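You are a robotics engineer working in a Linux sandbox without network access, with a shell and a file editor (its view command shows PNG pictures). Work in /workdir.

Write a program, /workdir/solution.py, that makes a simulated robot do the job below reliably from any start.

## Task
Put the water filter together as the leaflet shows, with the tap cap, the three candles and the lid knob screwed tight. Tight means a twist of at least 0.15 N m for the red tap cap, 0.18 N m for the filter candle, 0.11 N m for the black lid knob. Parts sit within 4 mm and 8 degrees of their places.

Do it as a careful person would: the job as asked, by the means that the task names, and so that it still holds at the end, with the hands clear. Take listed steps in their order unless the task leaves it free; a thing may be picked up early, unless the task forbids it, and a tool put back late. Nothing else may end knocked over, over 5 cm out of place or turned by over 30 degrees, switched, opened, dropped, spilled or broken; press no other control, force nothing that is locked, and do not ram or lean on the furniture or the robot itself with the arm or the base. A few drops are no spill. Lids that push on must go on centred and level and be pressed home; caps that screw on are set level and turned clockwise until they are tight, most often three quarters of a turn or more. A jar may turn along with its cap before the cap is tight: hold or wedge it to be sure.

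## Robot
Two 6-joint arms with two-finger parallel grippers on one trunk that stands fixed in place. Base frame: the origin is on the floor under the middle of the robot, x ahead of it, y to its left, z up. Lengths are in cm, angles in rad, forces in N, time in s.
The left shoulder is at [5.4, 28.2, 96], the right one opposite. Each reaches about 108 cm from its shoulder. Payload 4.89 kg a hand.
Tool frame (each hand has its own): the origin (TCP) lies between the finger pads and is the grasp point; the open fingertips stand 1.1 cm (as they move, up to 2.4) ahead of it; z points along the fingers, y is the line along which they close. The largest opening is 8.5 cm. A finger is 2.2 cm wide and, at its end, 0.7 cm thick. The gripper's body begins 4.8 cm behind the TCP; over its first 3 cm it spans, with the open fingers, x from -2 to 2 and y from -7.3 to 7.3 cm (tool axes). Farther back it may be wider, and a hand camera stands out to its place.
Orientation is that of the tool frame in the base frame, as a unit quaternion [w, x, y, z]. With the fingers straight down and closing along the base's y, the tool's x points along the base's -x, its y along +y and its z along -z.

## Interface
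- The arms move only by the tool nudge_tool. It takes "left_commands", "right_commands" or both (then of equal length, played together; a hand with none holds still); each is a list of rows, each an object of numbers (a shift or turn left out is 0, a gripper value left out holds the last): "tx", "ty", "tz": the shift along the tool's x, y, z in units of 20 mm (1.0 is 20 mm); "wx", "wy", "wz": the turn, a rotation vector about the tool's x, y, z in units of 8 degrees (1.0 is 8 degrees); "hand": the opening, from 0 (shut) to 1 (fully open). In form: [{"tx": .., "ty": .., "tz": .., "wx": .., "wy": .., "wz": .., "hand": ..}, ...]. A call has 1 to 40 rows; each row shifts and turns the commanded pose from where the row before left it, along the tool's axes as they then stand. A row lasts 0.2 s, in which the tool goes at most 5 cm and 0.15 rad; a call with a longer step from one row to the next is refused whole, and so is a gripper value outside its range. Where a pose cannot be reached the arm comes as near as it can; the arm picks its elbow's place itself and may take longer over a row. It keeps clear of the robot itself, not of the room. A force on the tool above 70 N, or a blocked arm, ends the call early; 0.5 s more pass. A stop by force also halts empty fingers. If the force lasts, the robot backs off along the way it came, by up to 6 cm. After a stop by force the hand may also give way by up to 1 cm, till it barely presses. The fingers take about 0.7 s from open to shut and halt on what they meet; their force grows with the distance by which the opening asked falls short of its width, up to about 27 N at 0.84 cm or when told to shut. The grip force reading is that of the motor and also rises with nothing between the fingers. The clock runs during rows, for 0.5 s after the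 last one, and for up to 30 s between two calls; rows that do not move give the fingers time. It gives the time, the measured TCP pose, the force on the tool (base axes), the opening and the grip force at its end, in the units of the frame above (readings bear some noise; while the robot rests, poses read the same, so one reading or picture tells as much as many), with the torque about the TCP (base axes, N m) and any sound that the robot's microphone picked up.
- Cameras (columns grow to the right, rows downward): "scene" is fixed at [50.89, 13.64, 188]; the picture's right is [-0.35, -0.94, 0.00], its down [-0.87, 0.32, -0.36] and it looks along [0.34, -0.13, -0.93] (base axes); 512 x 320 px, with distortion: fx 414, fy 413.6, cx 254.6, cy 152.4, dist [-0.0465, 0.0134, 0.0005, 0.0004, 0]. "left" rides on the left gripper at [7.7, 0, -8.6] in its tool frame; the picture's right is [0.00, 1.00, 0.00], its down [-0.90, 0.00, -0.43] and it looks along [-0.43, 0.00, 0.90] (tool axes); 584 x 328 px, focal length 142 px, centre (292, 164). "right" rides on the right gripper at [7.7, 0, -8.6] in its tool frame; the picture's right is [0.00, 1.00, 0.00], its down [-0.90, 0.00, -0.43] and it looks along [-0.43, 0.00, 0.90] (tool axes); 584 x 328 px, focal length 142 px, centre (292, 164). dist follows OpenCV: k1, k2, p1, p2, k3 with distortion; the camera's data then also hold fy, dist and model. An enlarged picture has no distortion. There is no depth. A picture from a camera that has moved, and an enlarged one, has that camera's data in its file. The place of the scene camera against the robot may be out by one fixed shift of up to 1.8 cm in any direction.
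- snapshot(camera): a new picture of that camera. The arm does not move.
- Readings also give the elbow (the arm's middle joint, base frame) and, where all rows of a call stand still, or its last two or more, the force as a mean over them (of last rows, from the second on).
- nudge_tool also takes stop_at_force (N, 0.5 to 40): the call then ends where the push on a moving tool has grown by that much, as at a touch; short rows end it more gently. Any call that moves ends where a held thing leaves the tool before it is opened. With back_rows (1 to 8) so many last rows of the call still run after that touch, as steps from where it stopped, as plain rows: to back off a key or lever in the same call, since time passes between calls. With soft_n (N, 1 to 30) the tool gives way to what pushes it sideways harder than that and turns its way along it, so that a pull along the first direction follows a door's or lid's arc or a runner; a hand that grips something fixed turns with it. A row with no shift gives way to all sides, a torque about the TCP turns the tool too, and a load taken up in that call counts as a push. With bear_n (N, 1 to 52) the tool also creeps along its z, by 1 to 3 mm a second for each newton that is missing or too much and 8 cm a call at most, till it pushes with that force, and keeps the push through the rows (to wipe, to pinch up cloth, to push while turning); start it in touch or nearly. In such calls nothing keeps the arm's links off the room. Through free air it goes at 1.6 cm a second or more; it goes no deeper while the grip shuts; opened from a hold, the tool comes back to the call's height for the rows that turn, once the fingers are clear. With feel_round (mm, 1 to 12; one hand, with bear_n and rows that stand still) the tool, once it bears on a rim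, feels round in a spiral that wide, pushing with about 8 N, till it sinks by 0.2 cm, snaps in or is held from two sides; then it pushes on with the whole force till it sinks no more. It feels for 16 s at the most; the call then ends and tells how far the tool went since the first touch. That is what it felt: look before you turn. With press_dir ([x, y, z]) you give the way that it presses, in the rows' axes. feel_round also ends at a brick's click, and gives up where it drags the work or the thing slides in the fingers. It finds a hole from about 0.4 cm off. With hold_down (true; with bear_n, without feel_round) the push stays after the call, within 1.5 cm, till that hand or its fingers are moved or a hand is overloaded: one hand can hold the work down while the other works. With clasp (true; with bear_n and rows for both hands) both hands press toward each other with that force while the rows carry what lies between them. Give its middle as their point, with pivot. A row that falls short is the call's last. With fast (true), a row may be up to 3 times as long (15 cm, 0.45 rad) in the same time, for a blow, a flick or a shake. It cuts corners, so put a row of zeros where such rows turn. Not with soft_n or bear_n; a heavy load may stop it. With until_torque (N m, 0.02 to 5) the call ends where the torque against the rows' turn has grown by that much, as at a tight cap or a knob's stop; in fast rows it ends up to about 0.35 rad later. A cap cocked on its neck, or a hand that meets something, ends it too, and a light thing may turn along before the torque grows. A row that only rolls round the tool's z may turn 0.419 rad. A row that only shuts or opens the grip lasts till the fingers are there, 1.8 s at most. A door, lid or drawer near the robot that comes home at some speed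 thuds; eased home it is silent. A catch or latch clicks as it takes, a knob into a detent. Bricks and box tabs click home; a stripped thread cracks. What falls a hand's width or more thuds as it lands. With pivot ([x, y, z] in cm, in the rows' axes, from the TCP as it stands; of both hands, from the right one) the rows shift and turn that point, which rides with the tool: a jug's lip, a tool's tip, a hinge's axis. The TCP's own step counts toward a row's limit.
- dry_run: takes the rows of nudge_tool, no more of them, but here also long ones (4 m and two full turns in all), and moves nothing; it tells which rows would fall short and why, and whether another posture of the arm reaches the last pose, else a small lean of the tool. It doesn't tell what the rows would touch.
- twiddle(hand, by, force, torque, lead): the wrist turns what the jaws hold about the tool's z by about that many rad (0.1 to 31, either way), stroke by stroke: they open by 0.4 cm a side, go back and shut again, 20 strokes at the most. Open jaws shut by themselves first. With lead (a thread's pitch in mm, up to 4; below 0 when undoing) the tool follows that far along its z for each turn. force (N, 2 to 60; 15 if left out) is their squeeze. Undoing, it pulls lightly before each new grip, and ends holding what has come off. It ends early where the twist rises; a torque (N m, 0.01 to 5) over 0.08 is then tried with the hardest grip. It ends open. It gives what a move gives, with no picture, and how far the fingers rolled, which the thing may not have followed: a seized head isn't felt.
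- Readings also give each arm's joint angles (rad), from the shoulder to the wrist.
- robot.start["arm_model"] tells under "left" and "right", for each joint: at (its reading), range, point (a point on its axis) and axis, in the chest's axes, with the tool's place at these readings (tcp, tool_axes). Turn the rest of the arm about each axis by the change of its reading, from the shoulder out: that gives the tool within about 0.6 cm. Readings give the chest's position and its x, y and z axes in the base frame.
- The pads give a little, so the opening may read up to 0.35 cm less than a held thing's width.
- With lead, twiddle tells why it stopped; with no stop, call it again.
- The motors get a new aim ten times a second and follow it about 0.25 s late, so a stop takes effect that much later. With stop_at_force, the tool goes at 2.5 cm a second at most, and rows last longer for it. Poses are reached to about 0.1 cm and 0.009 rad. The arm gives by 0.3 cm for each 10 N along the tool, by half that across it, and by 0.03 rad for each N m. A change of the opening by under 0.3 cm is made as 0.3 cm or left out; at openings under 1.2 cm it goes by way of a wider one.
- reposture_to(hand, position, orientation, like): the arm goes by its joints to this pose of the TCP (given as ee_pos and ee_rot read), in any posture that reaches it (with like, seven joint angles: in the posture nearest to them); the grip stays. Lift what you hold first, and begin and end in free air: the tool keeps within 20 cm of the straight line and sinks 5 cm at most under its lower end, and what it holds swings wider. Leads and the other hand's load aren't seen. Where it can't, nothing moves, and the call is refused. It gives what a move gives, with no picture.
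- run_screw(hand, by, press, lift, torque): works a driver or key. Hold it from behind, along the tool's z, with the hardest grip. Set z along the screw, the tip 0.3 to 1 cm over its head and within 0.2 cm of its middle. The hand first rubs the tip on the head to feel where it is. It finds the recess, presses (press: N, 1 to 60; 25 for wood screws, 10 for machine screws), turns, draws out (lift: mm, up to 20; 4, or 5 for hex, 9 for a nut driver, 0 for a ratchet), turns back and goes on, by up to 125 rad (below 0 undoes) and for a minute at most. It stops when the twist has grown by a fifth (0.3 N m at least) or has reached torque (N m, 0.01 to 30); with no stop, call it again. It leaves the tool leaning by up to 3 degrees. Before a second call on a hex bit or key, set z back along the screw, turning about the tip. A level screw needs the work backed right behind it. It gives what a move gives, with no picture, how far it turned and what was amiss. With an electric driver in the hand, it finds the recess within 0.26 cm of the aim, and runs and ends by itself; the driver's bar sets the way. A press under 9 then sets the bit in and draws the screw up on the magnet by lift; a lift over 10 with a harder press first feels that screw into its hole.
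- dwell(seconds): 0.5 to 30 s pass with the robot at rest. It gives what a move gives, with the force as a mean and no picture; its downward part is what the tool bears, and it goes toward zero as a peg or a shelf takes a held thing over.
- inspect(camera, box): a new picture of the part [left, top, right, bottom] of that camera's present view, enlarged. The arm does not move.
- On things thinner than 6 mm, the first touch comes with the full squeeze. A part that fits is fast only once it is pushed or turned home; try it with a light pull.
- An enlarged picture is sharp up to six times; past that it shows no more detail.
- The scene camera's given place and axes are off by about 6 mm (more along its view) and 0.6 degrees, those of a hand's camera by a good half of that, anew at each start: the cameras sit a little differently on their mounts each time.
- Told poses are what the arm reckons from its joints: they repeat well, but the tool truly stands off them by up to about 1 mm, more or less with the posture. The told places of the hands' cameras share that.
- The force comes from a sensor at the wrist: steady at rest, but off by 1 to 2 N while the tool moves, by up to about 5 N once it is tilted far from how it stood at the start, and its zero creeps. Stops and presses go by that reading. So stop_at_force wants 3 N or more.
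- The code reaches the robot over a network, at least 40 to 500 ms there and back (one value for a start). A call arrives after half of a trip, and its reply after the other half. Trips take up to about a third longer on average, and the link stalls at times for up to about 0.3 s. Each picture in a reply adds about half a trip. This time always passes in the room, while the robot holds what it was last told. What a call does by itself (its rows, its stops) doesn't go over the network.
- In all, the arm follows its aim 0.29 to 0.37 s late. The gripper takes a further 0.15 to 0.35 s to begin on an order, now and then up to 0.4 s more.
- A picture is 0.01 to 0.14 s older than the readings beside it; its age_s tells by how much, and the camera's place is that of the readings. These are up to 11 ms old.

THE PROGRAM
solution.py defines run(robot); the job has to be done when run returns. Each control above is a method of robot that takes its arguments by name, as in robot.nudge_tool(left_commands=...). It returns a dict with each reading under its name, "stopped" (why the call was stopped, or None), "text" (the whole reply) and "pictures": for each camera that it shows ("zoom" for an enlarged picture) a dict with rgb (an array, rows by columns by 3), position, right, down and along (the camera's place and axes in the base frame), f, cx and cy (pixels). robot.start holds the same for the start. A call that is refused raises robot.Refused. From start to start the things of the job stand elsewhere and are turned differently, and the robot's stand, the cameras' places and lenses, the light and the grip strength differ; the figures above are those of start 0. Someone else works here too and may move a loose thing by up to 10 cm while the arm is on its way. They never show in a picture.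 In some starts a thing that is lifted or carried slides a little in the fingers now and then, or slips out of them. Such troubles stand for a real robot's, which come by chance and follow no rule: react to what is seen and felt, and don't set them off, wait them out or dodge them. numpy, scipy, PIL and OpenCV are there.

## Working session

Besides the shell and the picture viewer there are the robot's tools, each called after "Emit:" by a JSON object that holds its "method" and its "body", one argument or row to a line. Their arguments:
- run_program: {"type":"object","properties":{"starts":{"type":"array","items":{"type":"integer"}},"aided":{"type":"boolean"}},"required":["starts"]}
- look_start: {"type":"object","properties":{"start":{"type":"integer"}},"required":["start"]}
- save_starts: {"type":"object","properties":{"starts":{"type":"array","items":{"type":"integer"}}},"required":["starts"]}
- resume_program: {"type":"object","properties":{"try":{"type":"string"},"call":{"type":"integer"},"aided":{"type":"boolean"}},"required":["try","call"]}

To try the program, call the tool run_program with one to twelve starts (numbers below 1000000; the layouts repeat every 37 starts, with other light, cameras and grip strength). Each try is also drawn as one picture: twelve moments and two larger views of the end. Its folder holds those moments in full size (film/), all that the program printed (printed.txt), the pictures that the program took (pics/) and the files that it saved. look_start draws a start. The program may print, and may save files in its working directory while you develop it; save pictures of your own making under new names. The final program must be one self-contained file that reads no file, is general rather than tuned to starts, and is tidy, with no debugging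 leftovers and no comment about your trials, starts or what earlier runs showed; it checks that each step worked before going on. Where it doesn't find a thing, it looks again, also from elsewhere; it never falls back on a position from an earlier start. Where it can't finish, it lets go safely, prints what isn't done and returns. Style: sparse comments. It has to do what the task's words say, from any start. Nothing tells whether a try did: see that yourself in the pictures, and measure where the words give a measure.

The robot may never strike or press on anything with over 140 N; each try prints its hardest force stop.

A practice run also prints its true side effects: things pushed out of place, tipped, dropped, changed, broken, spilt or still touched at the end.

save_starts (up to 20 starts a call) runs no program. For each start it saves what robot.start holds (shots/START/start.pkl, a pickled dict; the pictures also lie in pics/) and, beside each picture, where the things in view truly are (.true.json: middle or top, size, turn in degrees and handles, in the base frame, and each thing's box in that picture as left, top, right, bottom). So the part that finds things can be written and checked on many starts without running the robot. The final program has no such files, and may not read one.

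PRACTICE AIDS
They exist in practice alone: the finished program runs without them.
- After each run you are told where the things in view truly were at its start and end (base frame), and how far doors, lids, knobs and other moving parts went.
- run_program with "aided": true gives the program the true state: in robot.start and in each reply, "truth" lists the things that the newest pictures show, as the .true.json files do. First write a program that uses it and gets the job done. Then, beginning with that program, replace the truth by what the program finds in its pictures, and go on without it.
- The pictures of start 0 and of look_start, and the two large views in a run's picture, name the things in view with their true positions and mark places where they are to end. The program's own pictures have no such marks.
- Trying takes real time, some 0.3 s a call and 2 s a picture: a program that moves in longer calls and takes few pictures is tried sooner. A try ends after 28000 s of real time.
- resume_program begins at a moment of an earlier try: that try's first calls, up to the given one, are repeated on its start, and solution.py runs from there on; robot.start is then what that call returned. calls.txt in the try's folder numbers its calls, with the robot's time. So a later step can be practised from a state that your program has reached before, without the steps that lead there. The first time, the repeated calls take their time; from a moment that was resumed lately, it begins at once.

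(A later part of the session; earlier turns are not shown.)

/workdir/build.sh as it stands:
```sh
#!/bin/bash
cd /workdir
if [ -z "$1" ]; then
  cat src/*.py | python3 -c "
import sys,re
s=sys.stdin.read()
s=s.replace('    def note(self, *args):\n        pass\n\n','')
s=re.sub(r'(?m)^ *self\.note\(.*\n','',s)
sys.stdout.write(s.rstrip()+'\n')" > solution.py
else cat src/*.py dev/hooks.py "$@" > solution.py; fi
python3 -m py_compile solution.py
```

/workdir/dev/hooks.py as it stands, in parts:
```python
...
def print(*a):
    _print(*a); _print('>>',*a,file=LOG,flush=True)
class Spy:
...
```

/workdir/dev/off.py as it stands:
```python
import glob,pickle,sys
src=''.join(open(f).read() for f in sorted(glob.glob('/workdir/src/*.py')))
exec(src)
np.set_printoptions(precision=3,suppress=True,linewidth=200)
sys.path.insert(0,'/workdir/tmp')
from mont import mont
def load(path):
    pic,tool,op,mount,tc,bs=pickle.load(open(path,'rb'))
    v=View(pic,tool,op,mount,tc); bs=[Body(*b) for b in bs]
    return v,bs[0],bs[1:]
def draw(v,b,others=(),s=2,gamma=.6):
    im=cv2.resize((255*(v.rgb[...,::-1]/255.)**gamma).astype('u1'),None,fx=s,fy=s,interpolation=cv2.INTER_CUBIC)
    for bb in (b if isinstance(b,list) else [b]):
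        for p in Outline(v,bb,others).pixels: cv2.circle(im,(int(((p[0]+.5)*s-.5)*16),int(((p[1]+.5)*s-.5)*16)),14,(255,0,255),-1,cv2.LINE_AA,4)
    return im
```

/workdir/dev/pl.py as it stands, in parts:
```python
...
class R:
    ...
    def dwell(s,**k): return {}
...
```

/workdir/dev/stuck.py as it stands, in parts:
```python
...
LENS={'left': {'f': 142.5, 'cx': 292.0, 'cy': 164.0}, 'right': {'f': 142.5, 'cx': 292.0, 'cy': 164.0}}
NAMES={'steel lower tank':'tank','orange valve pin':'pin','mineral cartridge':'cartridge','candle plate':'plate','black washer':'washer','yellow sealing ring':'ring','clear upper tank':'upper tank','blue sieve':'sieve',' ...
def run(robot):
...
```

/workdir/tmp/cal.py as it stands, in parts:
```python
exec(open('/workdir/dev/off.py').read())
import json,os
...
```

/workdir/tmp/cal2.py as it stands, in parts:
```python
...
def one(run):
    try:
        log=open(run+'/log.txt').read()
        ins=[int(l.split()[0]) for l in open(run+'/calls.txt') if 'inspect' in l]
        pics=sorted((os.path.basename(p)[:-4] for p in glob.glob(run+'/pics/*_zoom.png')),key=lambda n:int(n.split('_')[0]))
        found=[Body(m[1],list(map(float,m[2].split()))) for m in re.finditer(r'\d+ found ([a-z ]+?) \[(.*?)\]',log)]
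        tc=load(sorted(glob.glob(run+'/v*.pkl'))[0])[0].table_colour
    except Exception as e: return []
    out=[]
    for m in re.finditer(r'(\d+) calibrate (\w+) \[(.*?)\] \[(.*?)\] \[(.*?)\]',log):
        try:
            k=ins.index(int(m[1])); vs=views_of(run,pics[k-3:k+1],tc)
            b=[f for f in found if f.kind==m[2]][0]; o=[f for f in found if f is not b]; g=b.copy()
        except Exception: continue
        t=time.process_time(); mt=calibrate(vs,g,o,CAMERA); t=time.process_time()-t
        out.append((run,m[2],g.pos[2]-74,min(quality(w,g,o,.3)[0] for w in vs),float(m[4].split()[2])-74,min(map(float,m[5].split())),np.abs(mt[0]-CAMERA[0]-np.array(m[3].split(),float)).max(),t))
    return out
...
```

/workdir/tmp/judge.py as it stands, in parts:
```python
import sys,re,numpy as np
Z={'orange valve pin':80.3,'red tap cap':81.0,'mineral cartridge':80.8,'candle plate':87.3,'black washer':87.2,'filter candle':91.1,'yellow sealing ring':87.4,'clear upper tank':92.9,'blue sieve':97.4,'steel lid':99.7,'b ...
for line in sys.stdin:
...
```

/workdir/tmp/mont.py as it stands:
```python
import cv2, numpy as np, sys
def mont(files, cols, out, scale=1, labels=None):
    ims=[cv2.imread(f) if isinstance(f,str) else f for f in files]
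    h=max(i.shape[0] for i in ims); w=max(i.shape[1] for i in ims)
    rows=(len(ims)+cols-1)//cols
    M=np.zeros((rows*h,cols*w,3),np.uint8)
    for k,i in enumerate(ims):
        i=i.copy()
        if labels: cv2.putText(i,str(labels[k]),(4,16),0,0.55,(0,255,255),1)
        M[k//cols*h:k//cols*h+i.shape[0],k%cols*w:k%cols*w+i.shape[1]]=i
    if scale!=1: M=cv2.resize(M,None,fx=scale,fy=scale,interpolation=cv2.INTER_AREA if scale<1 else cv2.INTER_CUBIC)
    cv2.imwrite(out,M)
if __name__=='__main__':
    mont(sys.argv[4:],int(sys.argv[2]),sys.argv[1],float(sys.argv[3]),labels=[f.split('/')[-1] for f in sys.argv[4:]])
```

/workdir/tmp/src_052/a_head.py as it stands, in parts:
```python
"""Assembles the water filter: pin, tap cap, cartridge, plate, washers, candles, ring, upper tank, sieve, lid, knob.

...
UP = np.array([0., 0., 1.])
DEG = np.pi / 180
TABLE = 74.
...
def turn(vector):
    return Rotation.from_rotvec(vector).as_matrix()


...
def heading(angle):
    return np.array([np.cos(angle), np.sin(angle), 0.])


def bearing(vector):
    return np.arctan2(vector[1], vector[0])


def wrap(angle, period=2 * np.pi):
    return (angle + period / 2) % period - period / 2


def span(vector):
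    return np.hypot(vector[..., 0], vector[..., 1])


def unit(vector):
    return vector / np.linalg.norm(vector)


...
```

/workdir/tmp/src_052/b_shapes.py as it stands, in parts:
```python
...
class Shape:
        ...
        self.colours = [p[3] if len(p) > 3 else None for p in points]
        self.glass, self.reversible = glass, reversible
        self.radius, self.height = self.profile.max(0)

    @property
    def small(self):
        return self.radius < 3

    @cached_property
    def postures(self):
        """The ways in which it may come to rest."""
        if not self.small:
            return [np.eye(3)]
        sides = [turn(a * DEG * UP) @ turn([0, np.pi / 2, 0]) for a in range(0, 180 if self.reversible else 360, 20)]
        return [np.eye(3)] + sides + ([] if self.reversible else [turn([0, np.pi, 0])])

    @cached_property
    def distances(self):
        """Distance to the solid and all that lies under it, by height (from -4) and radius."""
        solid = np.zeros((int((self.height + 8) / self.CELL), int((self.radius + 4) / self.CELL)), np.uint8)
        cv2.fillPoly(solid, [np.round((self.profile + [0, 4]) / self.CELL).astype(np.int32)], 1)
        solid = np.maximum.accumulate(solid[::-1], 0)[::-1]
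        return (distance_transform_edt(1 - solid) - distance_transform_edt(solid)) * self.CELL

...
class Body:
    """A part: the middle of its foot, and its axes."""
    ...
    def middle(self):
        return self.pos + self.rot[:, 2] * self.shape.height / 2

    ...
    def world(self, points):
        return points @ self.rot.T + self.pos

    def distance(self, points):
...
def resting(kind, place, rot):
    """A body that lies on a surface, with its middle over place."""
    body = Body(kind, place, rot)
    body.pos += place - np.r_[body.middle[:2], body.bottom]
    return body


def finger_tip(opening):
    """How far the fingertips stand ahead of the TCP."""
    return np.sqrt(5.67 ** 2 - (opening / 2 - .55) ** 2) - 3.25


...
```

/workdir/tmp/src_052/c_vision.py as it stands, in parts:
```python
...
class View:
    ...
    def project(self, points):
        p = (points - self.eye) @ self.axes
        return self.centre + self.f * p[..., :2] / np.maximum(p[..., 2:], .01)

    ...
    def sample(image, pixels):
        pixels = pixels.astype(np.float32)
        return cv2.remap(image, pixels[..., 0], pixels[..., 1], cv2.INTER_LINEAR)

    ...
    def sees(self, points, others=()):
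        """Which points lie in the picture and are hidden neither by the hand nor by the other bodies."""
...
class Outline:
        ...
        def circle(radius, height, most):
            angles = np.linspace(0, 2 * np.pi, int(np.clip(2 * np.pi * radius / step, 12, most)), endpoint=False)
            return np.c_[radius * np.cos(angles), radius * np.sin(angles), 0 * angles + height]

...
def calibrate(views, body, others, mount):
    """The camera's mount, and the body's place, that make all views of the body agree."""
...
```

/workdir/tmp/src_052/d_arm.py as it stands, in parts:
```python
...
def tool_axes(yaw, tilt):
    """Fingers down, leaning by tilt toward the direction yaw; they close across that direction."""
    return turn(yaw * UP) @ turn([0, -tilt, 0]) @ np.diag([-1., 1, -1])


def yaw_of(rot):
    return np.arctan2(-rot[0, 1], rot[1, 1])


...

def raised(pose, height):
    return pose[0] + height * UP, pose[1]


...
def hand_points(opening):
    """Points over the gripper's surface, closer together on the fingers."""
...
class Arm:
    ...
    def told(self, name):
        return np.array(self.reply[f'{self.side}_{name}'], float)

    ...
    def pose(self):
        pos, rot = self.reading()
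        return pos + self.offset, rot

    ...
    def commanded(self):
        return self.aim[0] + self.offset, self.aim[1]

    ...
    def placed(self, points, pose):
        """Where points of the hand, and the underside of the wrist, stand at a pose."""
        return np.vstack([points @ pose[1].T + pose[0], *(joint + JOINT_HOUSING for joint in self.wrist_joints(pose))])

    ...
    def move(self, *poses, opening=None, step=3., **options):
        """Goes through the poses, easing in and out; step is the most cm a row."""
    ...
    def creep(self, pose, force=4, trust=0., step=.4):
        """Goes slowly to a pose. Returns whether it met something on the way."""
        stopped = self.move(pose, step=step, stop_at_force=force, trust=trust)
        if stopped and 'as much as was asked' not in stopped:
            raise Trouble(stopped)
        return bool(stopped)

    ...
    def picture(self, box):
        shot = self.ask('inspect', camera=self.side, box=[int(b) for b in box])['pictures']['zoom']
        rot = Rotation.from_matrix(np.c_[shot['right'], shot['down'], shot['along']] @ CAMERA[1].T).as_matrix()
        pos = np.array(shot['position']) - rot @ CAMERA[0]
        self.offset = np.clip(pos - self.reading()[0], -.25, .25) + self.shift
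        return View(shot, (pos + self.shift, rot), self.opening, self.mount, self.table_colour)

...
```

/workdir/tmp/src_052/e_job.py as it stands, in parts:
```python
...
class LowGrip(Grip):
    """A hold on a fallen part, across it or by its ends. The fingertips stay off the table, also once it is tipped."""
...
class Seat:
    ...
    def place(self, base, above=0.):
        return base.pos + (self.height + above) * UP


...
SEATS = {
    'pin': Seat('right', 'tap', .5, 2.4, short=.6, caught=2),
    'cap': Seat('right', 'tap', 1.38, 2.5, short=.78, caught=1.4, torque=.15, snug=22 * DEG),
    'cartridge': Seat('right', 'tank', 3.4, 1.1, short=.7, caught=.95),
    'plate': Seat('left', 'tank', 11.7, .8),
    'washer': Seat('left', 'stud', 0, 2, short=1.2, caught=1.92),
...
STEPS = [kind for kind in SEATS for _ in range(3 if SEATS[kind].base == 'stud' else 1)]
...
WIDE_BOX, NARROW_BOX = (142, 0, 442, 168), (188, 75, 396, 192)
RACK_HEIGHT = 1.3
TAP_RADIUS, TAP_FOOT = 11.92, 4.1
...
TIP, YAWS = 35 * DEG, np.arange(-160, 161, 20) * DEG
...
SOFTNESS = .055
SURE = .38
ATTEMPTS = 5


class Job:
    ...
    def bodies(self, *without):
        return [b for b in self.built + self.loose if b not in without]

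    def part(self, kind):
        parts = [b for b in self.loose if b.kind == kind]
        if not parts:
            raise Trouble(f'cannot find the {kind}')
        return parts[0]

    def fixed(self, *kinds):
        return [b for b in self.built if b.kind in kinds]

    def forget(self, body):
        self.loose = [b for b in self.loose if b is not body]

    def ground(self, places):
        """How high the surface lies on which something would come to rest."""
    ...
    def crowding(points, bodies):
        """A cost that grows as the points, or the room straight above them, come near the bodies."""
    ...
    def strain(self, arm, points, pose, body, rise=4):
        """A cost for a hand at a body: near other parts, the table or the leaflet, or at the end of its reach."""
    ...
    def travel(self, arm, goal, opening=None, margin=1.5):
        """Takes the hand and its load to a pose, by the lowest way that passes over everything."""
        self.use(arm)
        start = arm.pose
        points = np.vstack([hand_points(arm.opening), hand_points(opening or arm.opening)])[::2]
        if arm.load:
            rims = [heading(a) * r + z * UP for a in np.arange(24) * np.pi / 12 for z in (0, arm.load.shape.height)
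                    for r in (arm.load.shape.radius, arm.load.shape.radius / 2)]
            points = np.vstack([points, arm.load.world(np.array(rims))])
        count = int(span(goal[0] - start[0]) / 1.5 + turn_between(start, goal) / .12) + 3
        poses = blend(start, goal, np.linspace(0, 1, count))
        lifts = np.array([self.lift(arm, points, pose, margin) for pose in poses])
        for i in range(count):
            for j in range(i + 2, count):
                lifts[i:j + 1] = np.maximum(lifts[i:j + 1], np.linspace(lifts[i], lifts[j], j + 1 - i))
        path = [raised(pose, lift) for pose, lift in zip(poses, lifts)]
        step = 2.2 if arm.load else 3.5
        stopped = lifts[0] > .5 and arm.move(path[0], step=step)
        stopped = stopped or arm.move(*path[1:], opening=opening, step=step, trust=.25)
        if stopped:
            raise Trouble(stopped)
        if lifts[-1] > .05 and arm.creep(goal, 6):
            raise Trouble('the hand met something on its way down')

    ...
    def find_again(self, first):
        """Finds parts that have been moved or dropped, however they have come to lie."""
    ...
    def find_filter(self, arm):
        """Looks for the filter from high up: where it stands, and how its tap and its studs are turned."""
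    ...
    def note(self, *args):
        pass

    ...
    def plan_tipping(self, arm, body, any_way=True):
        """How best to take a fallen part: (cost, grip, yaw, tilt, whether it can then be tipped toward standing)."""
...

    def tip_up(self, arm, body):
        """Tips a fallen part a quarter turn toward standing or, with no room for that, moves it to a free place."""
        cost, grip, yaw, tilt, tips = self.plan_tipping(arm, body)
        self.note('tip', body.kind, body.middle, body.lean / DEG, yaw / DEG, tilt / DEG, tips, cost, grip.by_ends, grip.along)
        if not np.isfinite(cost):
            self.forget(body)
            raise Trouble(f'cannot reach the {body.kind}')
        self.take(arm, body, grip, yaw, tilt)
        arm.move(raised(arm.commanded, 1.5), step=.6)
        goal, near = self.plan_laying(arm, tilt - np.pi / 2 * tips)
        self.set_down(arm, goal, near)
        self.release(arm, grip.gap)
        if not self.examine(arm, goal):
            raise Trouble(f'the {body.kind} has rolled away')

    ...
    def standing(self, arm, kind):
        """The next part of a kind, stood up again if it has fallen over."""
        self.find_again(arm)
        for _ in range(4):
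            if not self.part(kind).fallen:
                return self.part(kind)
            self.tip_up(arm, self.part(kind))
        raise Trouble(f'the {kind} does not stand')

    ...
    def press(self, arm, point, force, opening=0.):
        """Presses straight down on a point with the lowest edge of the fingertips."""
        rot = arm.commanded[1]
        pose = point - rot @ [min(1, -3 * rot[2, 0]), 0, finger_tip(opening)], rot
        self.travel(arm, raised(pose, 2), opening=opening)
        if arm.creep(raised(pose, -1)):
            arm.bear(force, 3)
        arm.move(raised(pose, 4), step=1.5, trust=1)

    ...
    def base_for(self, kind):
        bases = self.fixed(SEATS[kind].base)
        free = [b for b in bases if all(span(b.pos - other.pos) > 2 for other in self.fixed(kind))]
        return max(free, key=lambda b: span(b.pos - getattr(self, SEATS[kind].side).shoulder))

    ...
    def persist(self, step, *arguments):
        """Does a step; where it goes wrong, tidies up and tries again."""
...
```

```bash
cd /workdir && cat > dev/scene.py <<'E'
exec(open('/workdir/dev/off.py').read())
import json,time
NAMES={'steel lower tank':'tank','orange valve pin':'pin','mineral cartridge':'cartridge','candle plate':'plate','black washer':'washer','yellow sealing ring':'ring','clear upper tank':'upper tank','blue sieve':'sieve','steel lid':'lid','red tap cap':'cap','filter candle':'candle','black lid knob':'knob'}
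class Rob:
    def __init__(s,n): s.start=pickle.load(open(f'/workdir/shots/{n}/start.pkl','rb'))
def scene(n,upto,things=None):
    """job just before step index upto; returns job, the part of that step (removed), its base"""
    job=Job(Rob(n))
    things=things or json.load(open(f'/workdir/shots/{n}/pics/000_scene.true.json'))['things']
    for t in things:
        k=NAMES.get(t['name'])
        if not k: continue
        c=np.array(t['centre'],float); c[2]=TABLE+RACK_HEIGHT*(k=='washer')
        if k=='tank':
            h=heading((t['yaw']+90)*DEG); c=c+2.5*h
            job.built=[Body('tank',c),Body('tap',c-TAP_RADIUS*h+TAP_FOOT*UP)]
        else: job.loose.append(Body(k,c))
    job.loose.sort(key=lambda b:b.pos[0])
    for i,k in enumerate(STEPS[:upto+1]):
        base=job.base_for(k); body=job.part(k); job.forget(body)
        if i==upto: return job,body,base
        job.built.append(Body(k,SEATS[k].place(base)))
        if k=='plate': job.built+=[Body('stud',job.built[-1].pos+1.3*UP+4*turn(j*120*DEG*UP)@h) for j in range(3)]
def surface(b):
    return b.world(np.array([heading(a)*b.shape.radius+z*UP for a in np.arange(16)*np.pi/8 for z in np.linspace(0,b.shape.height,7)]))
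def overlap(job,b):
    p=surface(b)
    return min((o.distance(p).min() if o.kind not in('tap','pin','cap') or o not in job.built else (span(p-o.pos)-1.1).min() if b.top>76.5 else 9) for o in job.bodies() if span(o.middle-b.middle)<o.spread+b.spread+2) if any(span(o.middle-b.middle)<o.spread+b.spread+2 for o in job.bodies()) else 9
def drop(job,body,base,rng):
    for _ in range(200):
        s=rng.random(); p=body.pos+(base.pos-body.pos)*s+np.r_[rng.normal(0,3.5,2),0]; p[2]=TABLE
        a=rng.random()*2*np.pi
        b=resting(body.kind,p,turn(a*UP)@turn([0,np.pi/2,0]))
        if job.ground(b.middle)>TABLE or overlap(job,b)<0: continue
        way=heading(a+np.pi/2*rng.choice([-1,1]))
        for _ in range(int(rng.exponential(4)/.2)):
            b.pos+=.2*way
            if overlap(job,b)<0: b.pos-=.2*way; break
        if b.middle[0]>60: return b
def room(job,arm,points,pose,body):
    p=arm.placed(points,pose)
    return min([9]+[o.distance(p[m]).min() for o in job.bodies(body) for m in [(span(p-o.middle)<o.spread+1.5)&(p[:,2]<o.top+1.5)] if m.any()])
E
cat > tmp/e1.py <<'E'
exec(open('/workdir/dev/scene.py').read())
rng=np.random.default_rng(0)
for step in (0,1,2,7,9,14):
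    rooms=[];t=time.time()
    for n in range(20):
        for _ in range(4):
            job,body,base=scene(n,step); b=drop(job,body,base,rng); job.loose.append(b)
            cost,grip,yaw,tilt,tips=job.plan_tipping(job.right,b)
            rooms.append((room(job,job.right,hand_points(grip.width+grip.gap),grip.pose(b,yaw,tilt),b),cost))
    r=np.array(rooms)
    print(STEPS[step],'room<0: %.2f  <.15: %.2f <.3: %.2f inf %.2f'%((r[:,0]<0).mean(),(r[:,0]<.15).mean(),(r[:,0]<.3).mean(),np.isinf(r[:,1]).mean()),'%.2fs'%((time.time()-t)/80))
E
python3 tmp/e1.py; for s in 21 22; do sed -n '128,175p' runs/053_start$s/calls.txt | tr '\n' ';'; echo; ls runs/053_start$s/pics/1[5-9]*.png runs/053_start$s/pics/2[0-1]*.png | sed 's/.*\///;s/_zoom.png//' | tr '\n' ' '; echo; done
```

```text
pin room<0: 0.16  <.15: 0.17 <.3: 0.24 inf 0.00 0.05s
cap room<0: 0.12  <.15: 0.16 <.3: 0.23 inf 0.00 0.05s
cartridge room<0: 0.06  <.15: 0.06 <.3: 0.12 inf 0.00 0.05s
candle room<0: 0.15  <.15: 0.16 <.3: 0.19 inf 0.00 0.05s
candle room<0: 0.01  <.15: 0.01 <.3: 0.01 inf 0.00 0.05s
knob room<0: 0.07  <.15: 0.07 <.3: 0.07 inf 0.01 0.04s
128 281.3 s dwell;129 282.8 s nudge_tool;130 284.7 s nudge_tool;131 284.8 s inspect;132 287.3 s nudge_tool;133 287.4 s inspect;134 291.1 s nudge_tool;135 291.2 s inspect;136 291.5 s inspect;137 293.9 s nudge_tool;138 296.6 s nudge_tool;139 296.7 s inspect;140 296.9 s inspect;141 305.4 s nudge_tool;142 305.5 s inspect;143 309.8 s nudge_tool;144 309.9 s inspect;145 323.7 s nudge_tool;146 323.8 s inspect;147 327.9 s nudge_tool;148 327.9 s inspect;149 328.3 s inspect;150 330.4 s nudge_tool;151 331.9 s nudge_tool;152 334.6 s nudge_tool;153 334.7 s inspect;154 337.0 s nudge_tool;155 339.1 s nudge_tool;156 339.2 s inspect;157 344.5 s nudge_tool;158 349.0 s nudge_tool;159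 349.1 s inspect;160 350.2 s nudge_tool;161 350.4 s inspect;162 351.9 s nudge_tool;163 353.0 s nudge_tool;164 355.3 s nudge_tool;165 356.6 s nudge_tool;166 358.5 s nudge_tool;167 360.1 s nudge_tool;168 362.4 s nudge_tool;169 363.5 s nudge_tool;170 365.3 s nudge_tool;171 369.0 s nudge_tool;172 370.1 s nudge_tool;173 372.0 s nudge_tool;174 372.2 s inspect;175 376.7 s nudge_tool;
160 162 164 165 168 169 172 174 177 179 180 184 187 191 193 207 210 213 214 216 217 
128 274.3 s nudge_tool;129 276.2 s nudge_tool;130 276.3 s inspect;131 278.8 s nudge_tool;132 278.9 s inspect;133 282.0 s nudge_tool;134 282.1 s inspect;135 282.5 s inspect;136 284.6 s nudge_tool;137 286.1 s nudge_tool;138 288.8 s nudge_tool;139 288.9 s inspect;140 291.2 s nudge_tool;141 294.1 s nudge_tool;142 294.2 s inspect;143 294.3 s inspect;144 302.8 s nudge_tool;145 302.9 s inspect;146 307.0 s nudge_tool;147 307.1 s inspect;148 320.0 s nudge_tool;149 320.1 s inspect;150 322.8 s nudge_tool;151 322.9 s inspect;152 323.3 s inspect;153 324.9 s nudge_tool;154 327.6 s nudge_tool;155 327.7 s inspect;156 329.8 s nudge_tool;157 331.7 s nudge_tool;158 331.8 s inspect;159 335.7 s nudge_tool;160 340.2 s nudge_tool;161 340.3 s inspect;162 341.3 s nudge_tool;163 341.4 s inspect;164 342.9 s nudge_tool;165 344.0 s nudge_tool;166 346.1 s nudge_tool;167 347.4 s nudge_tool;168 349.3 s nudge_tool;169 350.8 s nudge_tool;170 353.3 s nudge_tool;171 354.4 s nudge_tool;172 356.3 s nudge_tool;173 360.0 s nudge_tool;174 361.0 s nudge_tool;175 362.9 s nudge_tool;
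160 162 164 165 170 173 174 177 179 182 184 185 188 191 195 197 211 214 216 217 219 
```

```bash
cd /workdir/runs && a=053_start21/pics b=053_start22/pics; python3 /workdir/tmp/mont.py /workdir/tmp/m.png 4 0.6 $a/164_zoom.png $a/165_zoom.png $a/169_zoom.png $a/179_zoom.png $b/165_zoom.png $b/170_zoom.png $b/174_zoom.png $b/185_zoom.png $b/164_zoom.png $b/173_zoom.png $b/184_zoom.png $b/188_zoom.png
```

```text
(no output)
```

View /workdir/tmp/m.png

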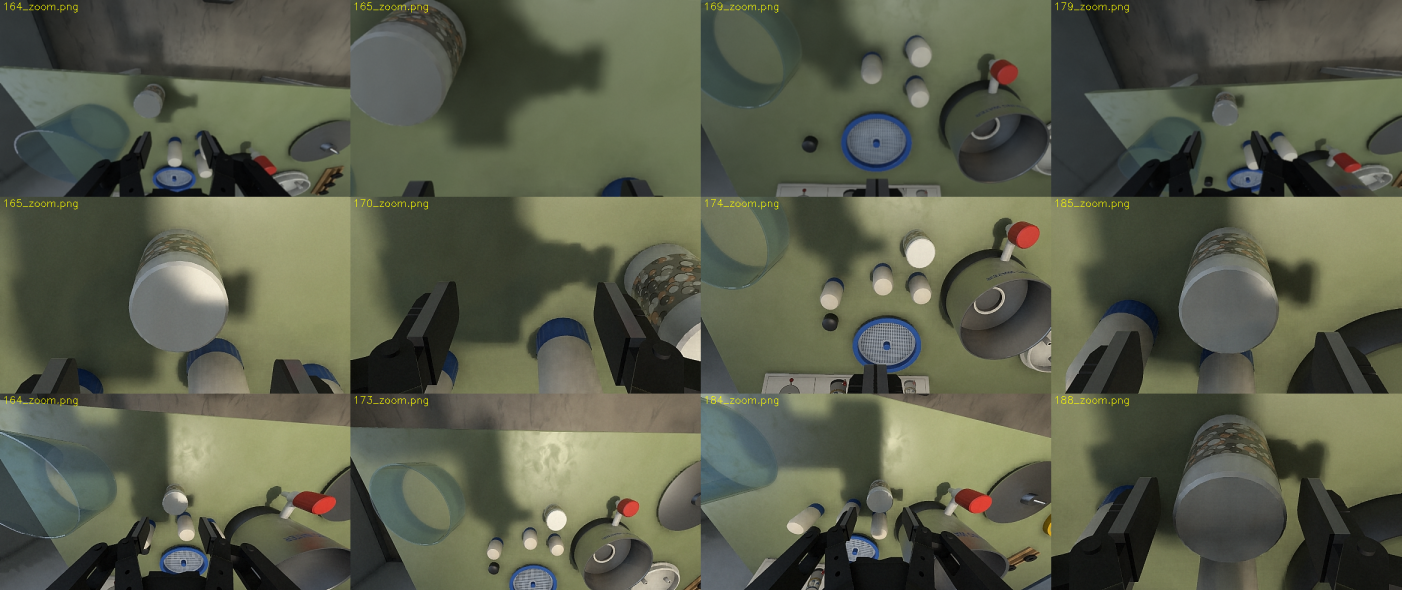

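```bash
cd /workdir && cat > tmp/e2.py <<'E'
exec(open('/workdir/dev/scene.py').read())
rng=np.random.default_rng(1)
cases=[]
for step in (0,1,2,7,8,14):
    for n in range(20):
        for _ in range(8):
            job,body,base=scene(n,step); b=drop(job,body,base,rng); job.loose.append(b)
            cost,grip,yaw,tilt,tips=job.plan_tipping(job.right,b)
            r=room(job,job.right,hand_points(grip.width+grip.gap),grip.pose(b,yaw,tilt),b)
            if r<.15: cases.append((n,step,b.kind,b.pos,b.rot,r,cost))
pickle.dump(cases,open('/workdir/tmp/crowded.pkl','wb'))
print(len(cases),'of',6*160)
ims=[]
for n,step,kind,pos,rot,r,cost in cases[::max(1,len(cases)//48)][:48]:
    job,body,base=scene(n,step); b=Body(kind,pos,rot)
    im=np.full((170,170,3),255,'u1'); S=6
    P=lambda p:(int(85-(p[1]-b.middle[1])*S),int(85-(p[0]-b.middle[0])*S))
    for o in job.bodies(): cv2.circle(im,P(o.pos),int(o.shape.radius*S),(0,0,0) if o.top>79 else (0,160,0),1)
    cv2.fillConvexPoly(im,cv2.convexHull(np.array([P(p) for p in surface(b)])),(0,0,255))
    cv2.putText(im,'%s %.1f %.0f'%(kind[:4],r,cost),(2,12),0,.4,(200,0,0)); cv2.rectangle(im,(0,0),(169,169),(180,180,180))
    ims.append(im)
ims+=[ims[0]*0]*(48-len(ims))
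cv2.imwrite('/workdir/tmp/m.png',np.vstack([np.hstack(ims[i:i+8]) for i in range(0,48,8)]))
E
python3 tmp/e2.py
```

```text
114 of 960
```

View /workdir/tmp/m.png

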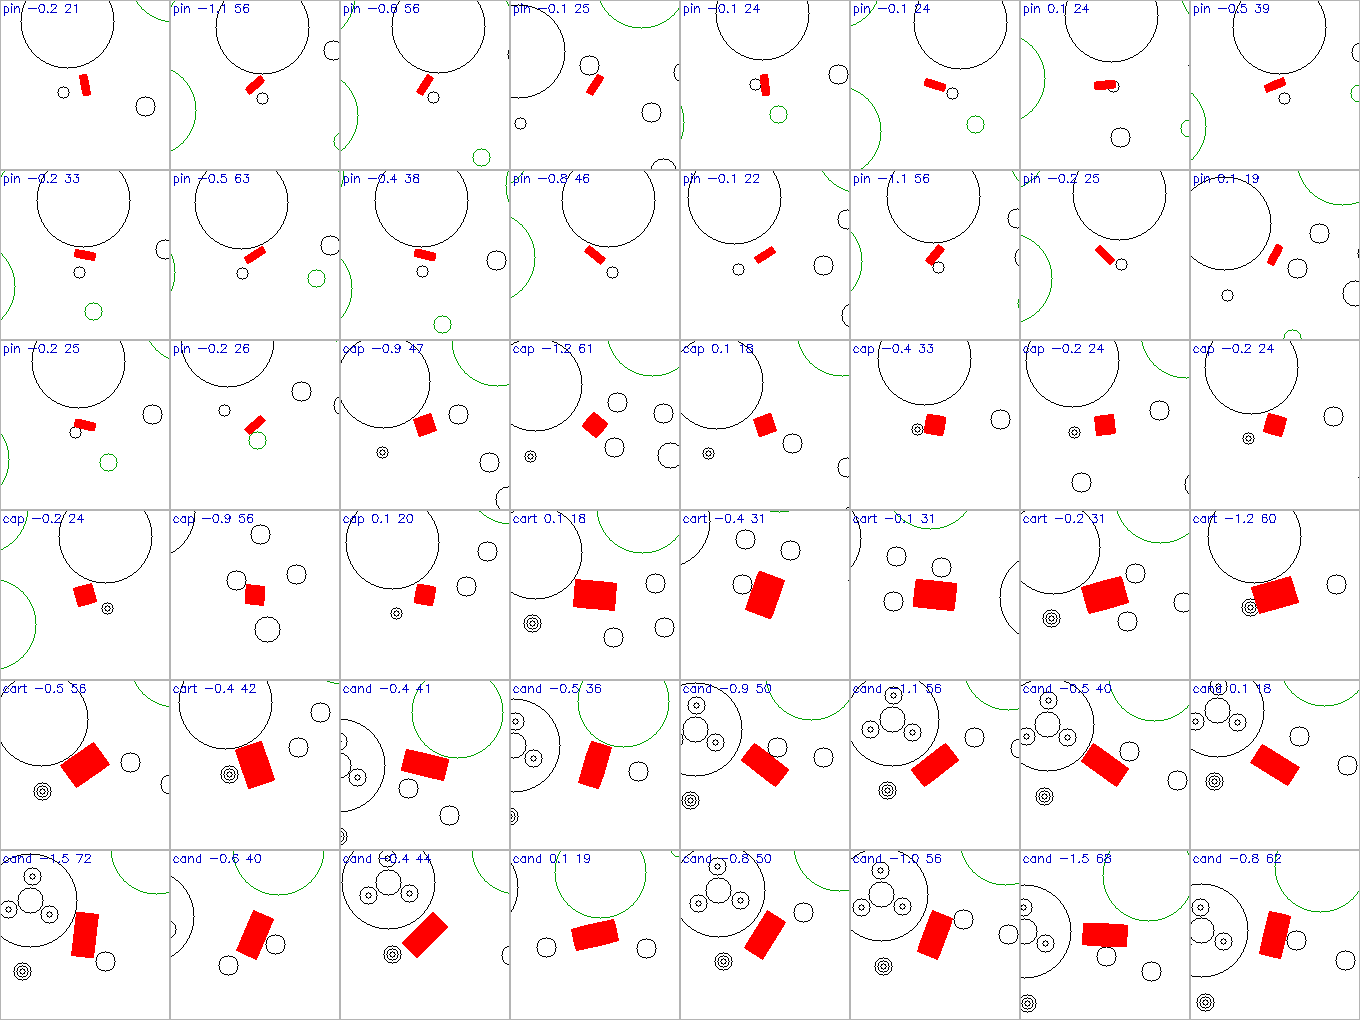

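```bash
cd /workdir && cat > tmp/e3.py <<'E'
exec(open('/workdir/dev/scene.py').read())
cases=pickle.load(open('/workdir/tmp/crowded.pkl','rb'))
SH=hand_points(0)
def best_room(job,b):
    cost,grip,yaw,tilt,tips=job.plan_tipping(job.right,b)
    return room(job,job.right,hand_points(grip.width+grip.gap),grip.pose(b,yaw,tilt),b) if np.isfinite(cost) else -9
def more(job,b,rolls,tilts,skews=(0,)):
    foot=bearing(-b.rot[:,2]); best=-9
    holds=[(LowGrip(b,along=s*b.shape.height),(foot,foot+np.pi)) for s in (0,-.35,-.18,.18,.35)]+[(LowGrip(b,by_ends=True),(foot-np.pi/2,foot+np.pi/2))]
    for g,yaws in holds:
        pts=hand_points(g.width+g.gap)
        for yaw,tilt,roll,skew in product(wrap(np.array(yaws)),np.array(tilts)*DEG,np.array((0,) if g.by_ends else rolls)*DEG,np.array(skews)*DEG):
            p=g.pose(b,yaw,tilt); R=turn(skew*UP)@turn(roll*b.rot[:,2]); c=b.middle+g.along*b.rot[:,2]
            p=(c+R@(p[0]-c),R@p[1]); low=(pts@p[1].T+p[0])[:,2].min()-TABLE
            if low<.08:
                back=(.08-low)/-p[1][2,2]
                if back>(.7 if b.kind!='pin' else .3): continue
                p=(p[0]-back*p[1][:,2],p[1])
            if np.isfinite(job.strain(job.right,pts,p,b)): best=max(best,room(job,job.right,pts,p,b))
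    return best
def tip_pose(point,yaw,tilt):
    rot=tool_axes(yaw,tilt); return point-rot@[min(1,-3*rot[2,0]),0,finger_tip(0)],rot
def moves(job,b,mode):
    ax=b.rot[:,2]; side=np.cross(UP,ax); R,H=b.shape.radius,b.shape.height
    for way,half,wide in ((ax,H/2,R),(-ax,H/2,R),(side,R,H/2),(-side,R,H/2)):
        for L in ((2,4,6) if mode!='roll' else (R,)):
            if mode=='roll' and half!=R: continue
            if any(overlap(job,Body(b.kind,b.pos+s*way,b.rot))<-.15 for s in np.linspace(0,L,5)[1:]): continue
            goal=Body(b.kind,b.pos+L*way,b.rot); ok=False
            for off,yaw,tilt in product((0,-.6,.6),YAWS,np.array([0,25,45])*DEG):
                point=b.middle+off*wide*np.cross(UP,way)
                if mode=='push':
                    point[2]=TABLE+max(.25,R*.6); pose=tip_pose(point,yaw,tilt)
                    for back in np.arange(half+.8,half+6,.3):
                        pts=SH@pose[1].T+pose[0]-back*way; pts=pts[pts[:,2]<b.top+.3]; pts[:,2]=np.maximum(pts[:,2],b.middle[2])
                        if b.distance(pts).min()>.3: break
                    a,z=-back,-back+L+.3
                else:
                    if off and half!=R: point=b.middle+off*H/2*ax
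                    point[2]=b.top; pose=tip_pose(point,yaw,tilt); a,z=(-.4*R,1.6*R) if mode=='roll' else (0,L)
                ps=[(pose[0]+s*way,pose[1]) for s in (a,(a+z)/2,z)]
                if all(room(job,job.right,SH,p,b)>.25 for p in ps) and np.isfinite(job.strain(job.right,SH,ps[0],b)): ok=True; break
            if ok: yield goal
def solve(job,b,mode,depth):
    gs=list(moves(job,b,mode))
    if any(best_room(job,g)>.25 for g in gs): return True
    if depth==1 or not gs: return False
    gs.sort(key=lambda g:job.plan_tipping(job.right,g)[0])
    return any(solve(job,g,mode,depth-1) for g in gs[:2])
res={}
for n,step,kind,pos,rot,r,cost in cases[int(sys.argv[1])::2]:
    job,body,base=scene(n,step); b=Body(kind,pos,rot)
    row=(more(job,b,(0,),(52,35,17,0,-17,-35,-52))>.15,more(job,b,(0,-12,12,-25,25),(52,35,17,0,-17,-35,-52))>.15,more(job,b,(0,),(52,35,17,0,-17,-35,-52),(0,-15,15))>.15,solve(job,b,'push',2),solve(job,b,'roll',3),solve(job,b,'drag',2))
    res.setdefault(kind,[]).append(row)
print('tilt52 roll skew push roll drag')
for k,v in res.items(): print(k,len(v),np.sum(v,0))
E
(time python3 tmp/e3.py 0) > tmp/o0.txt 2>&1 & (time python3 tmp/e3.py 1) > tmp/o1.txt 2>&1; wait; cat tmp/o0.txt tmp/o1.txt
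```

```text
tilt52 roll skew push roll drag
pin 18 [1 1 4 4 5 9]
cap 9 [1 5 6 0 8 9]
cartridge 7 [1 4 5 3 6 6]
candle 20 [ 6 11 11  4 13 20]
knob 3 [0 1 1 0 1 2]

real	2m5.147s
user	2m3.854s
sys	0m0.064s
tilt52 roll skew push roll drag
pin 17 [0 0 6 2 2 7]
cap 9 [1 6 3 1 7 9]
cartridge 7 [1 3 4 3 2 7]
candle 20 [ 6 13 13  6 10 18]
knob 4 [0 3 3 3 3 4]

real	2m1.040s
user	1m59.779s
sys	0m0.045s
```

```bash
cd /workdir && python3 - <<'E'
import re
def sub(path,a,b):
    s=open(path).read(); assert s.count(a)==1,(path,a,s.count(a)); open(path,'w').write(s.replace(a,b))
sub('src/b_shapes.py','''    @cached_property
    def distances(self):''','''    @cached_property
    def skin(self):
        """Points over the cylinder that holds it."""
        return np.array([heading(a) * r + z * UP for a in np.arange(24) * np.pi / 12
                         for z in np.linspace(0, self.height, 5) for r in (self.radius, self.radius / 2)])

    @cached_property
    def distances(self):''')
sub('src/d_arm.py','''def yaw_of(rot):''','''def touching(point, rot, opening=0.):
    """The pose in which the lowest edge of the fingertips lies at a point."""
    return point - rot @ [min(1, -3 * rot[2, 0]), 0, finger_tip(opening)], rot


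def yaw_of(rot):''')
sub('src/d_arm.py','''def raised(pose, height):
    return pose[0] + height * UP, pose[1]
''','''def shifted(pose, shift):
    return pose[0] + shift, pose[1]


def raised(pose, height):
    return shifted(pose, height * UP)
''')
sub('src/e_job.py','''            rims = [heading(a) * r + z * UP for a in np.arange(24) * np.pi / 12 for z in (0, arm.load.shape.height)
                    for r in (arm.load.shape.radius, arm.load.shape.radius / 2)]
            points = np.vstack([points, arm.load.world(np.array(rims))])
''','''            points = np.vstack([points, arm.load.world(arm.load.shape.skin)])
''')
sub('src/e_job.py','''        rot = arm.commanded[1]
        pose = point - rot @ [min(1, -3 * rot[2, 0]), 0, finger_tip(opening)], rot
''','''        pose = touching(point, arm.commanded[1], opening)
''')
sub('src/e_job.py','''    def tip_up(self, arm, body):
        """Tips a fallen part a quarter turn toward standing or, with no room for that, moves it to a free place."""
        cost, grip, yaw, tilt, tips = self.plan_tipping(arm, body)
''','''    def plan_dragging(self, arm, body, most):
        """How best to draw a fallen part out of a corner, if that costs less than most: (the hand on it, the shift)."""
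        points, skin, others = hand_points(0), body.world(body.shape.skin), self.bodies(body)
        top, axis, best = np.r_[body.middle[:2], body.top], body.rot[:, 2] * [1, 1, 0], None
        self.forget(body)
        for length, quarter in product((2, 4, 6), range(4)):
            way, rolls = heading(bearing(axis) + quarter * np.pi / 2), quarter % 2 and not body.head_down
            shifts = np.linspace(0, length, 4)[:, None] * way
            effort = (self.crowding(np.vstack(skin + shifts[:, None]), others) - self.crowding(skin, others)
                      + self.plan_tipping(arm, Body(body.kind, body.pos + shifts[-1], body.rot))[0]
                      + (.6 if rolls else .2) * length + 10 * max(0, NEAR_EDGE - (top + shifts[-1])[0]))
            for along, yaw, tilt in product((0, -.3, .3), YAWS, (0, .4, .8)):
                cost = effort + .2 * yaw ** 2 + tilt + abs(along)
                if cost < most:
                    point = top + along * body.shape.height * axis - rolls * .4 * body.shape.radius * way
                    pose = touching(point, tool_axes(yaw, tilt))
                    cost += max(self.strain(arm, points, shifted(pose, shift), body) for shift in shifts)
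                if cost < most:
                    most, best = cost, (pose, shifts[-1])
        self.loose.insert(0, body)
        self.note('plandrag', most, best and (best[1], yaw_of(best[0][1]) / DEG, np.arccos(-best[0][1][2, 2]) / DEG))
        return best

    def drag(self, arm, body, pose, shift):
        """Draws a part over the table, with the shut fingertips pressed on top of it."""
        self.travel(arm, raised(pose, 2), opening=0.)
        self.forget(body)
        if not arm.creep(raised(pose, .5), trust=1) and arm.creep(raised(pose, -.7), 3, step=.15):
            pressed = raised(arm.commanded, -.15)
            arm.move(pressed)
            self.note('pressed', arm.pose[0] - pose[0], arm.told('contact_force'))
            arm.creep(shifted(pressed, shift), 15)
            self.note('dragged', arm.pose[0] - pose[0], arm.told('contact_force'))
        arm.move(raised(arm.commanded, 4), step=1.5, trust=1)

    def tip_up(self, arm, body):
        """Tips a fallen part a quarter turn toward standing or, with no room for that, moves it to a free place."""
        cost, grip, yaw, tilt, tips = self.plan_tipping(arm, body)
        way_out = cost > CRAMPED and self.plan_dragging(arm, body, cost - CRAMPED + self.failures)
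        if way_out:
            return self.drag(arm, body, *way_out)
''')
sub('src/e_job.py','''        self.find_again(arm)
        for _ in range(4):
            if not''','''        for _ in range(8):
            self.find_again(arm)
            if not''')
sub('src/e_job.py','''SURE = .38
''','''SURE = .38
CRAMPED, NEAR_EDGE = 7, 64
''')
E
cat > tmp/e4.py <<'E'
exec(open('/workdir/dev/scene.py').read())
cases=pickle.load(open('/workdir/tmp/crowded.pkl','rb'))
res={}; T=[]
for n,step,kind,pos,rot,r,cost in cases[int(sys.argv[1])::2]:
    job,body,base=scene(n,step); b=Body(kind,pos,rot); job.failures=1; hand=9; path=0
    if kind=='candle': job.loose=[o for o in job.loose if o.kind!='candle']
    job.loose.append(b)
    for k in range(6):
        cost,grip,yaw,tilt,tips=job.plan_tipping(job.right,b)
        t=time.time(); w=cost>CRAMPED and job.plan_dragging(job.right,b,cost-CRAMPED+1); T.append(time.time()-t)
        if not w: break
        pose,shift=w
        hand=min(hand,*[room(job,job.right,hand_points(0),shifted(pose,s*shift),b) for s in (0,.5,1)])
        b.pos+=shift if abs(unit(shift)@b.rot[:,2])>.5 else unit(shift)*.9*b.shape.radius
        path=min(path,overlap(job,b))
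    r=room(job,job.right,hand_points(grip.width+grip.gap),grip.pose(b,yaw,tilt),b)
    res.setdefault(kind,[]).append((r>.15,r>.15 and hand>.1 and path>-.2,k,hand<0,path<-.2))
print('free clean drags handhit parthit; max time',max(T))
for k,v in res.items(): print(k,len(v),np.sum(v,0))
E
(python3 tmp/e4.py 0) > tmp/o0.txt 2>&1 & (python3 tmp/e4.py 1) > tmp/o1.txt 2>&1; wait; cat tmp/o0.txt tmp/o1.txt; cat dev/full.py
cat > dev/dragt.py <<'E'
NAMES={'cap':'tap cap','knob':'knob','pin':'pin','cartridge':'cartridge','candle':'filter candle','washer':'washer','plate':'plate','ring':'ring','upper tank':'upper','sieve':'sieve','lid':'steel lid'}
def truth(job,kind,near):
    t=[x for x in job.robot.truth or [] if NAMES[kind] in x['name']]
    if not t: return 'unseen'
    x=min(t,key=lambda x:np.linalg.norm(np.array(x['centre'])-near))
    return 'truth %s tilt %s'%(x['centre'],x['tilt'])
_ex=Job.examine
def _examine(self,arm,goal):
    before=list(self.loose); ok=_ex(self,arm,goal); b=([x for x in self.loose if x not in before] or [goal])[0]
    self.note('EX',goal.kind,ok,b.middle,'lean %.0f axis %.0f'%(b.lean/DEG,bearing(b.rot[:,2])/DEG),truth(self,goal.kind,b.middle))
    return ok
Job.examine=_examine
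E
echo "STEPS=STEPS[:]; _as=Job.assemble
def _assemble(self):
    for kind in STEPS[:3]:
        self.note('step',kind); self.persist(self.fit_part,kind,self.base_for(kind)); self.done+=1
Job.assemble=_assemble" > dev/three.py; ./build.sh dev/full.py dev/dragt.py dev/three.py
```

```text
free clean drags handhit parthit; max time 2.982876777648926
pin 18 [12  8 22  3  0]
cap 9 [ 9  9 11  0  0]
cartridge 7 [6 6 8 0 0]
candle 20 [20 20  9  0  0]
knob 3 [ 3  1 10  2  0]
free clean drags handhit parthit; max time 3.1254100799560547
pin 17 [11  6 26  3  0]
cap 9 [ 8  8 11  0  0]
cartridge 7 [6 6 6 0 0]
candle 20 [20 20 16  0  0]
knob 4 [4 4 7 0 0]
_run=run
def run(robot):
    t=time.time(); _run(Spy(robot)); print('real %.0f cpu %.0f'%(time.time()-t,time.process_time()))
```

Emit:
{"method": "run_program", "body": {
  "starts": [25],
  "aided": true
}}

```text
start 25: the program ran to its end; ended at 331 s after 162 calls; force stops 0; side effects: none; picture: runs/054_start25/film.png
truly, at the start (base frame, cm): steel lower tank middle [80.4, -3.5, 80.2], turned -86.0 degrees; orange valve pin middle [63.8, -1.5, 75.7], turned -115.0 degrees; mineral cartridge middle [74.1, -21.2, 77.4], turned -104.0 degrees; candle plate middle [90.6, 16.4, 75.6], turned -91.0 degrees; black washer middle [101.9, 29.7, 75.5], turned -113.0 degrees; black washer middle [95.9, 32.2, 75.5], turned -113.0 degrees; black washer middle [89.9, 34.7, 75.5], turned -113.0 degrees; yellow sealing ring middle [73.1, 36.5, 74.4], turned -100.0 degrees; clear upper tank middle [72.3, -43.2, 79.0], turned -101.0 degrees; blue sieve middle [95.2, -22.2, 74.9], turned -85.0 degrees; steel lid middle [71.1, 16.0, 76.1], turned -97.0 degrees; red tap cap middle [67.1, -17.6, 75.5],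 turned -56.0 degrees; filter candle middle [82.2, -16.2, 77.6], turned -114.0 degrees; filter candle middle [80.6, -22.1, 77.6], turned -88.0 degrees; filter candle middle [71.9, -30.2, 77.6], turned -95.0 degrees; black lid knob middle [93.8, -35.7, 75.2], turned -102.0 degrees
truly, at the end (base frame, cm): steel lower tank middle [80.1, -3.5, 80.2], turned -87.0 degrees; orange valve pin middle [70.8, -4.0, 80.3], turned -119.0 degrees; mineral cartridge middle [82.7, -3.4, 80.8], turned -92.0 degrees; candle plate middle [90.6, 16.4, 75.6], turned -91.0 degrees; black washer middle [101.9, 29.7, 75.5], turned -113.0 degrees; black washer middle [95.9, 32.2, 75.5], turned -113.0 degrees; black washer middle [89.9, 34.7, 75.5], turned -113.0 degrees; yellow sealing ring middle [73.1, 36.5, 74.4], turned -100.0 degrees; clear upper tank middle [72.3, -43.2, 79.0], turned -101.0 degrees; blue sieve middle [95.2, -22.2, 74.9], turned -85.0 degrees; steel lid middle [71.1, 16.0, 76.1], turned -97.0 degrees; red tap cap middle [70.8, -4.0, 81.0], turned -60.0 degrees; filter candle middle [82.2, -16.2, 77.6], turned -114.0 degrees; filter candle middle [80.6, -22.1, 77.6], turned -88.0 degrees; filter candle middle [71.9, -30.2, 77.6], turned -95.0 degrees; black lid knob middle [93.8, -35.7, 75.2], turned -102.0 degrees
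The filter is put together.
real 273 cpu 25
```

Emit:
{"method": "save_starts", "body": {
  "starts": [25]
}}

```text
shots/25: start.pkl, pics/000_scene.true.json, pics/000_right.true.json, pics/000_left.true.json
```

```bash
cd /workdir && python3 - <<'E'
import pickle
s=pickle.load(open('shots/25/start.pkl','rb'))
AM=s['arm_model']; LENS={k:{a:s['pictures'][k][a] for a in('f','cx','cy')} for k in('left','right')}
open('dev/res25.py','w').write(f'AM={AM!r}\nLENS={LENS!r}\n'+'''
def setup(robot):
    spy=Spy(robot); spy.start=dict(robot.dwell(seconds=.5),arm_model=AM,pictures={k:dict(f=v['f'],cx=v['cx'],cy=v['cy'],rgb=np.zeros((328,584,3))) for k,v in LENS.items()})
    job=Job(spy); arm=job.right; job.active=arm; arm.asked=arm.opening
    h=heading(3*DEG); c=np.array([80.3,-3.6,74.])+2.5*h
    job.built=[Body('tank',c),Body('tap',c-TAP_RADIUS*h+TAP_FOOT*UP)]
    job.built+=[Body(k,SEATS[k].place(job.fixed(SEATS[k].base)[0])) for k in ('pin','cap')]
    job.loose=[Body('lid',[71.1,16,74]),Body('ring',[73.1,36.5,74]),Body('upper tank',[72.3,-43.2,74]),Body('sieve',[95.2,-22.2,74]),Body('knob',[93.8,-35.7,74]),Body('plate',[90.6,16.4,74]),
      Body('washer',[89.9,34.7,75.3]),Body('washer',[95.9,32.2,75.3]),Body('washer',[101.9,29.7,75.3])]+[Body('candle',p) for p in ([82.2,-16.2,74],[80.6,-22.1,74],[71.9,-30.2,74])]
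    job.rack=-23*DEG
    dummy=Body('cartridge',[0,0,0]); job.built.append(dummy)
    job.travel(arm,(np.array([72,-24,TABLE+38]),tool_axes(0,12*DEG)),opening=0.)
    view=arm.picture(WIDE_BOX); spots=np.array([(72+a,-24-b,TABLE) for a in range(-8,20) for b in range(-25,15)])
    arm.table_colour=np.median(view.sample(view.tones,view.project(spots[view.sees(spots)])[None])[0],0)
    job.calibrate(arm,'sieve'); job.built.remove(dummy)
    job.find_filter(arm)
    return job,arm
def run(robot):
    job,arm=setup(robot)
    job.persist(job.fit_part,'cartridge',job.base_for('cartridge'))
    job.persist(job.park,arm)
''')
E
./build.sh dev/dragt.py dev/res25.py
```

```text
(no output)
```

Emit:
{"method": "resume_program", "body": {
  "try": "053_start25",
  "call": 146,
  "aided": true
}}

```text
start 25: the program ran to its end; ended at 685 s after 152 calls; force stops 0; side effects: none; picture: runs/056_start25/film.png
truly, at the start (base frame, cm): steel lower tank middle [80.4, -3.5, 80.2], turned -86.0 degrees; orange valve pin middle [63.8, -1.5, 75.7], turned -115.0 degrees; mineral cartridge middle [74.1, -21.2, 77.4], turned -104.0 degrees; candle plate middle [90.6, 16.4, 75.6], turned -91.0 degrees; black washer middle [101.9, 29.7, 75.5], turned -113.0 degrees; black washer middle [95.9, 32.2, 75.5], turned -113.0 degrees; black washer middle [89.9, 34.7, 75.5], turned -113.0 degrees; yellow sealing ring middle [73.1, 36.5, 74.4], turned -100.0 degrees; clear upper tank middle [72.3, -43.2, 79.0], turned -101.0 degrees; blue sieve middle [95.2, -22.2, 74.9], turned -85.0 degrees; steel lid middle [71.1, 16.0, 76.1], turned -97.0 degrees; red tap cap middle [67.1, -17.6, 75.5], turned -56.0 degrees; filter candle middle [82.2, -16.2, 77.6],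 turned -114.0 degrees; filter candle middle [80.6, -22.1, 77.6], turned -88.0 degrees; filter candle middle [71.9, -30.2, 77.6], turned -95.0 degrees; black lid knob middle [93.8, -35.7, 75.2], turned -102.0 degrees
truly, at the end (base frame, cm): steel lower tank middle [80.3, -3.6, 80.2], turned -87.0 degrees; orange valve pin middle [70.9, -4.2, 80.3], turned -118.0 degrees; mineral cartridge middle [82.9, -3.4, 80.8], turned -64.0 degrees; candle plate middle [90.6, 16.4, 75.6], turned -91.0 degrees; black washer middle [101.9, 29.7, 75.5], turned -113.0 degrees; black washer middle [95.9, 32.2, 75.5], turned -113.0 degrees; black washer middle [89.9, 34.7, 75.5], turned -113.0 degrees; yellow sealing ring middle [73.1, 36.5, 74.4], turned -100.0 degrees; clear upper tank middle [72.3, -43.2, 79.0], turned -101.0 degrees; blue sieve middle [95.2, -22.2, 74.9], turned -85.0 degrees; steel lid middle [71.1, 16.0, 76.1], turned -97.0 degrees; red tap cap middle [70.9, -4.2, 81.0], turned -47.0 degrees; filter candle middle [82.2, -16.2, 77.6], turned -114.0 degrees; filter candle middle [80.6, -22.1, 77.6], turned -88.0 degrees; filter candle middle [71.9, -30.2, 77.6], turned -95.0 degrees; black lid knob middle [93.8, -35.7, 75.2], turned -102.0 degrees
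Setback: the fingers do not stand round the cartridge.
Setback: the fingers do not stand round the cartridge.
Setback: the cartridge has rolled away.
Setback: the fingers do not stand round the cartridge.
```

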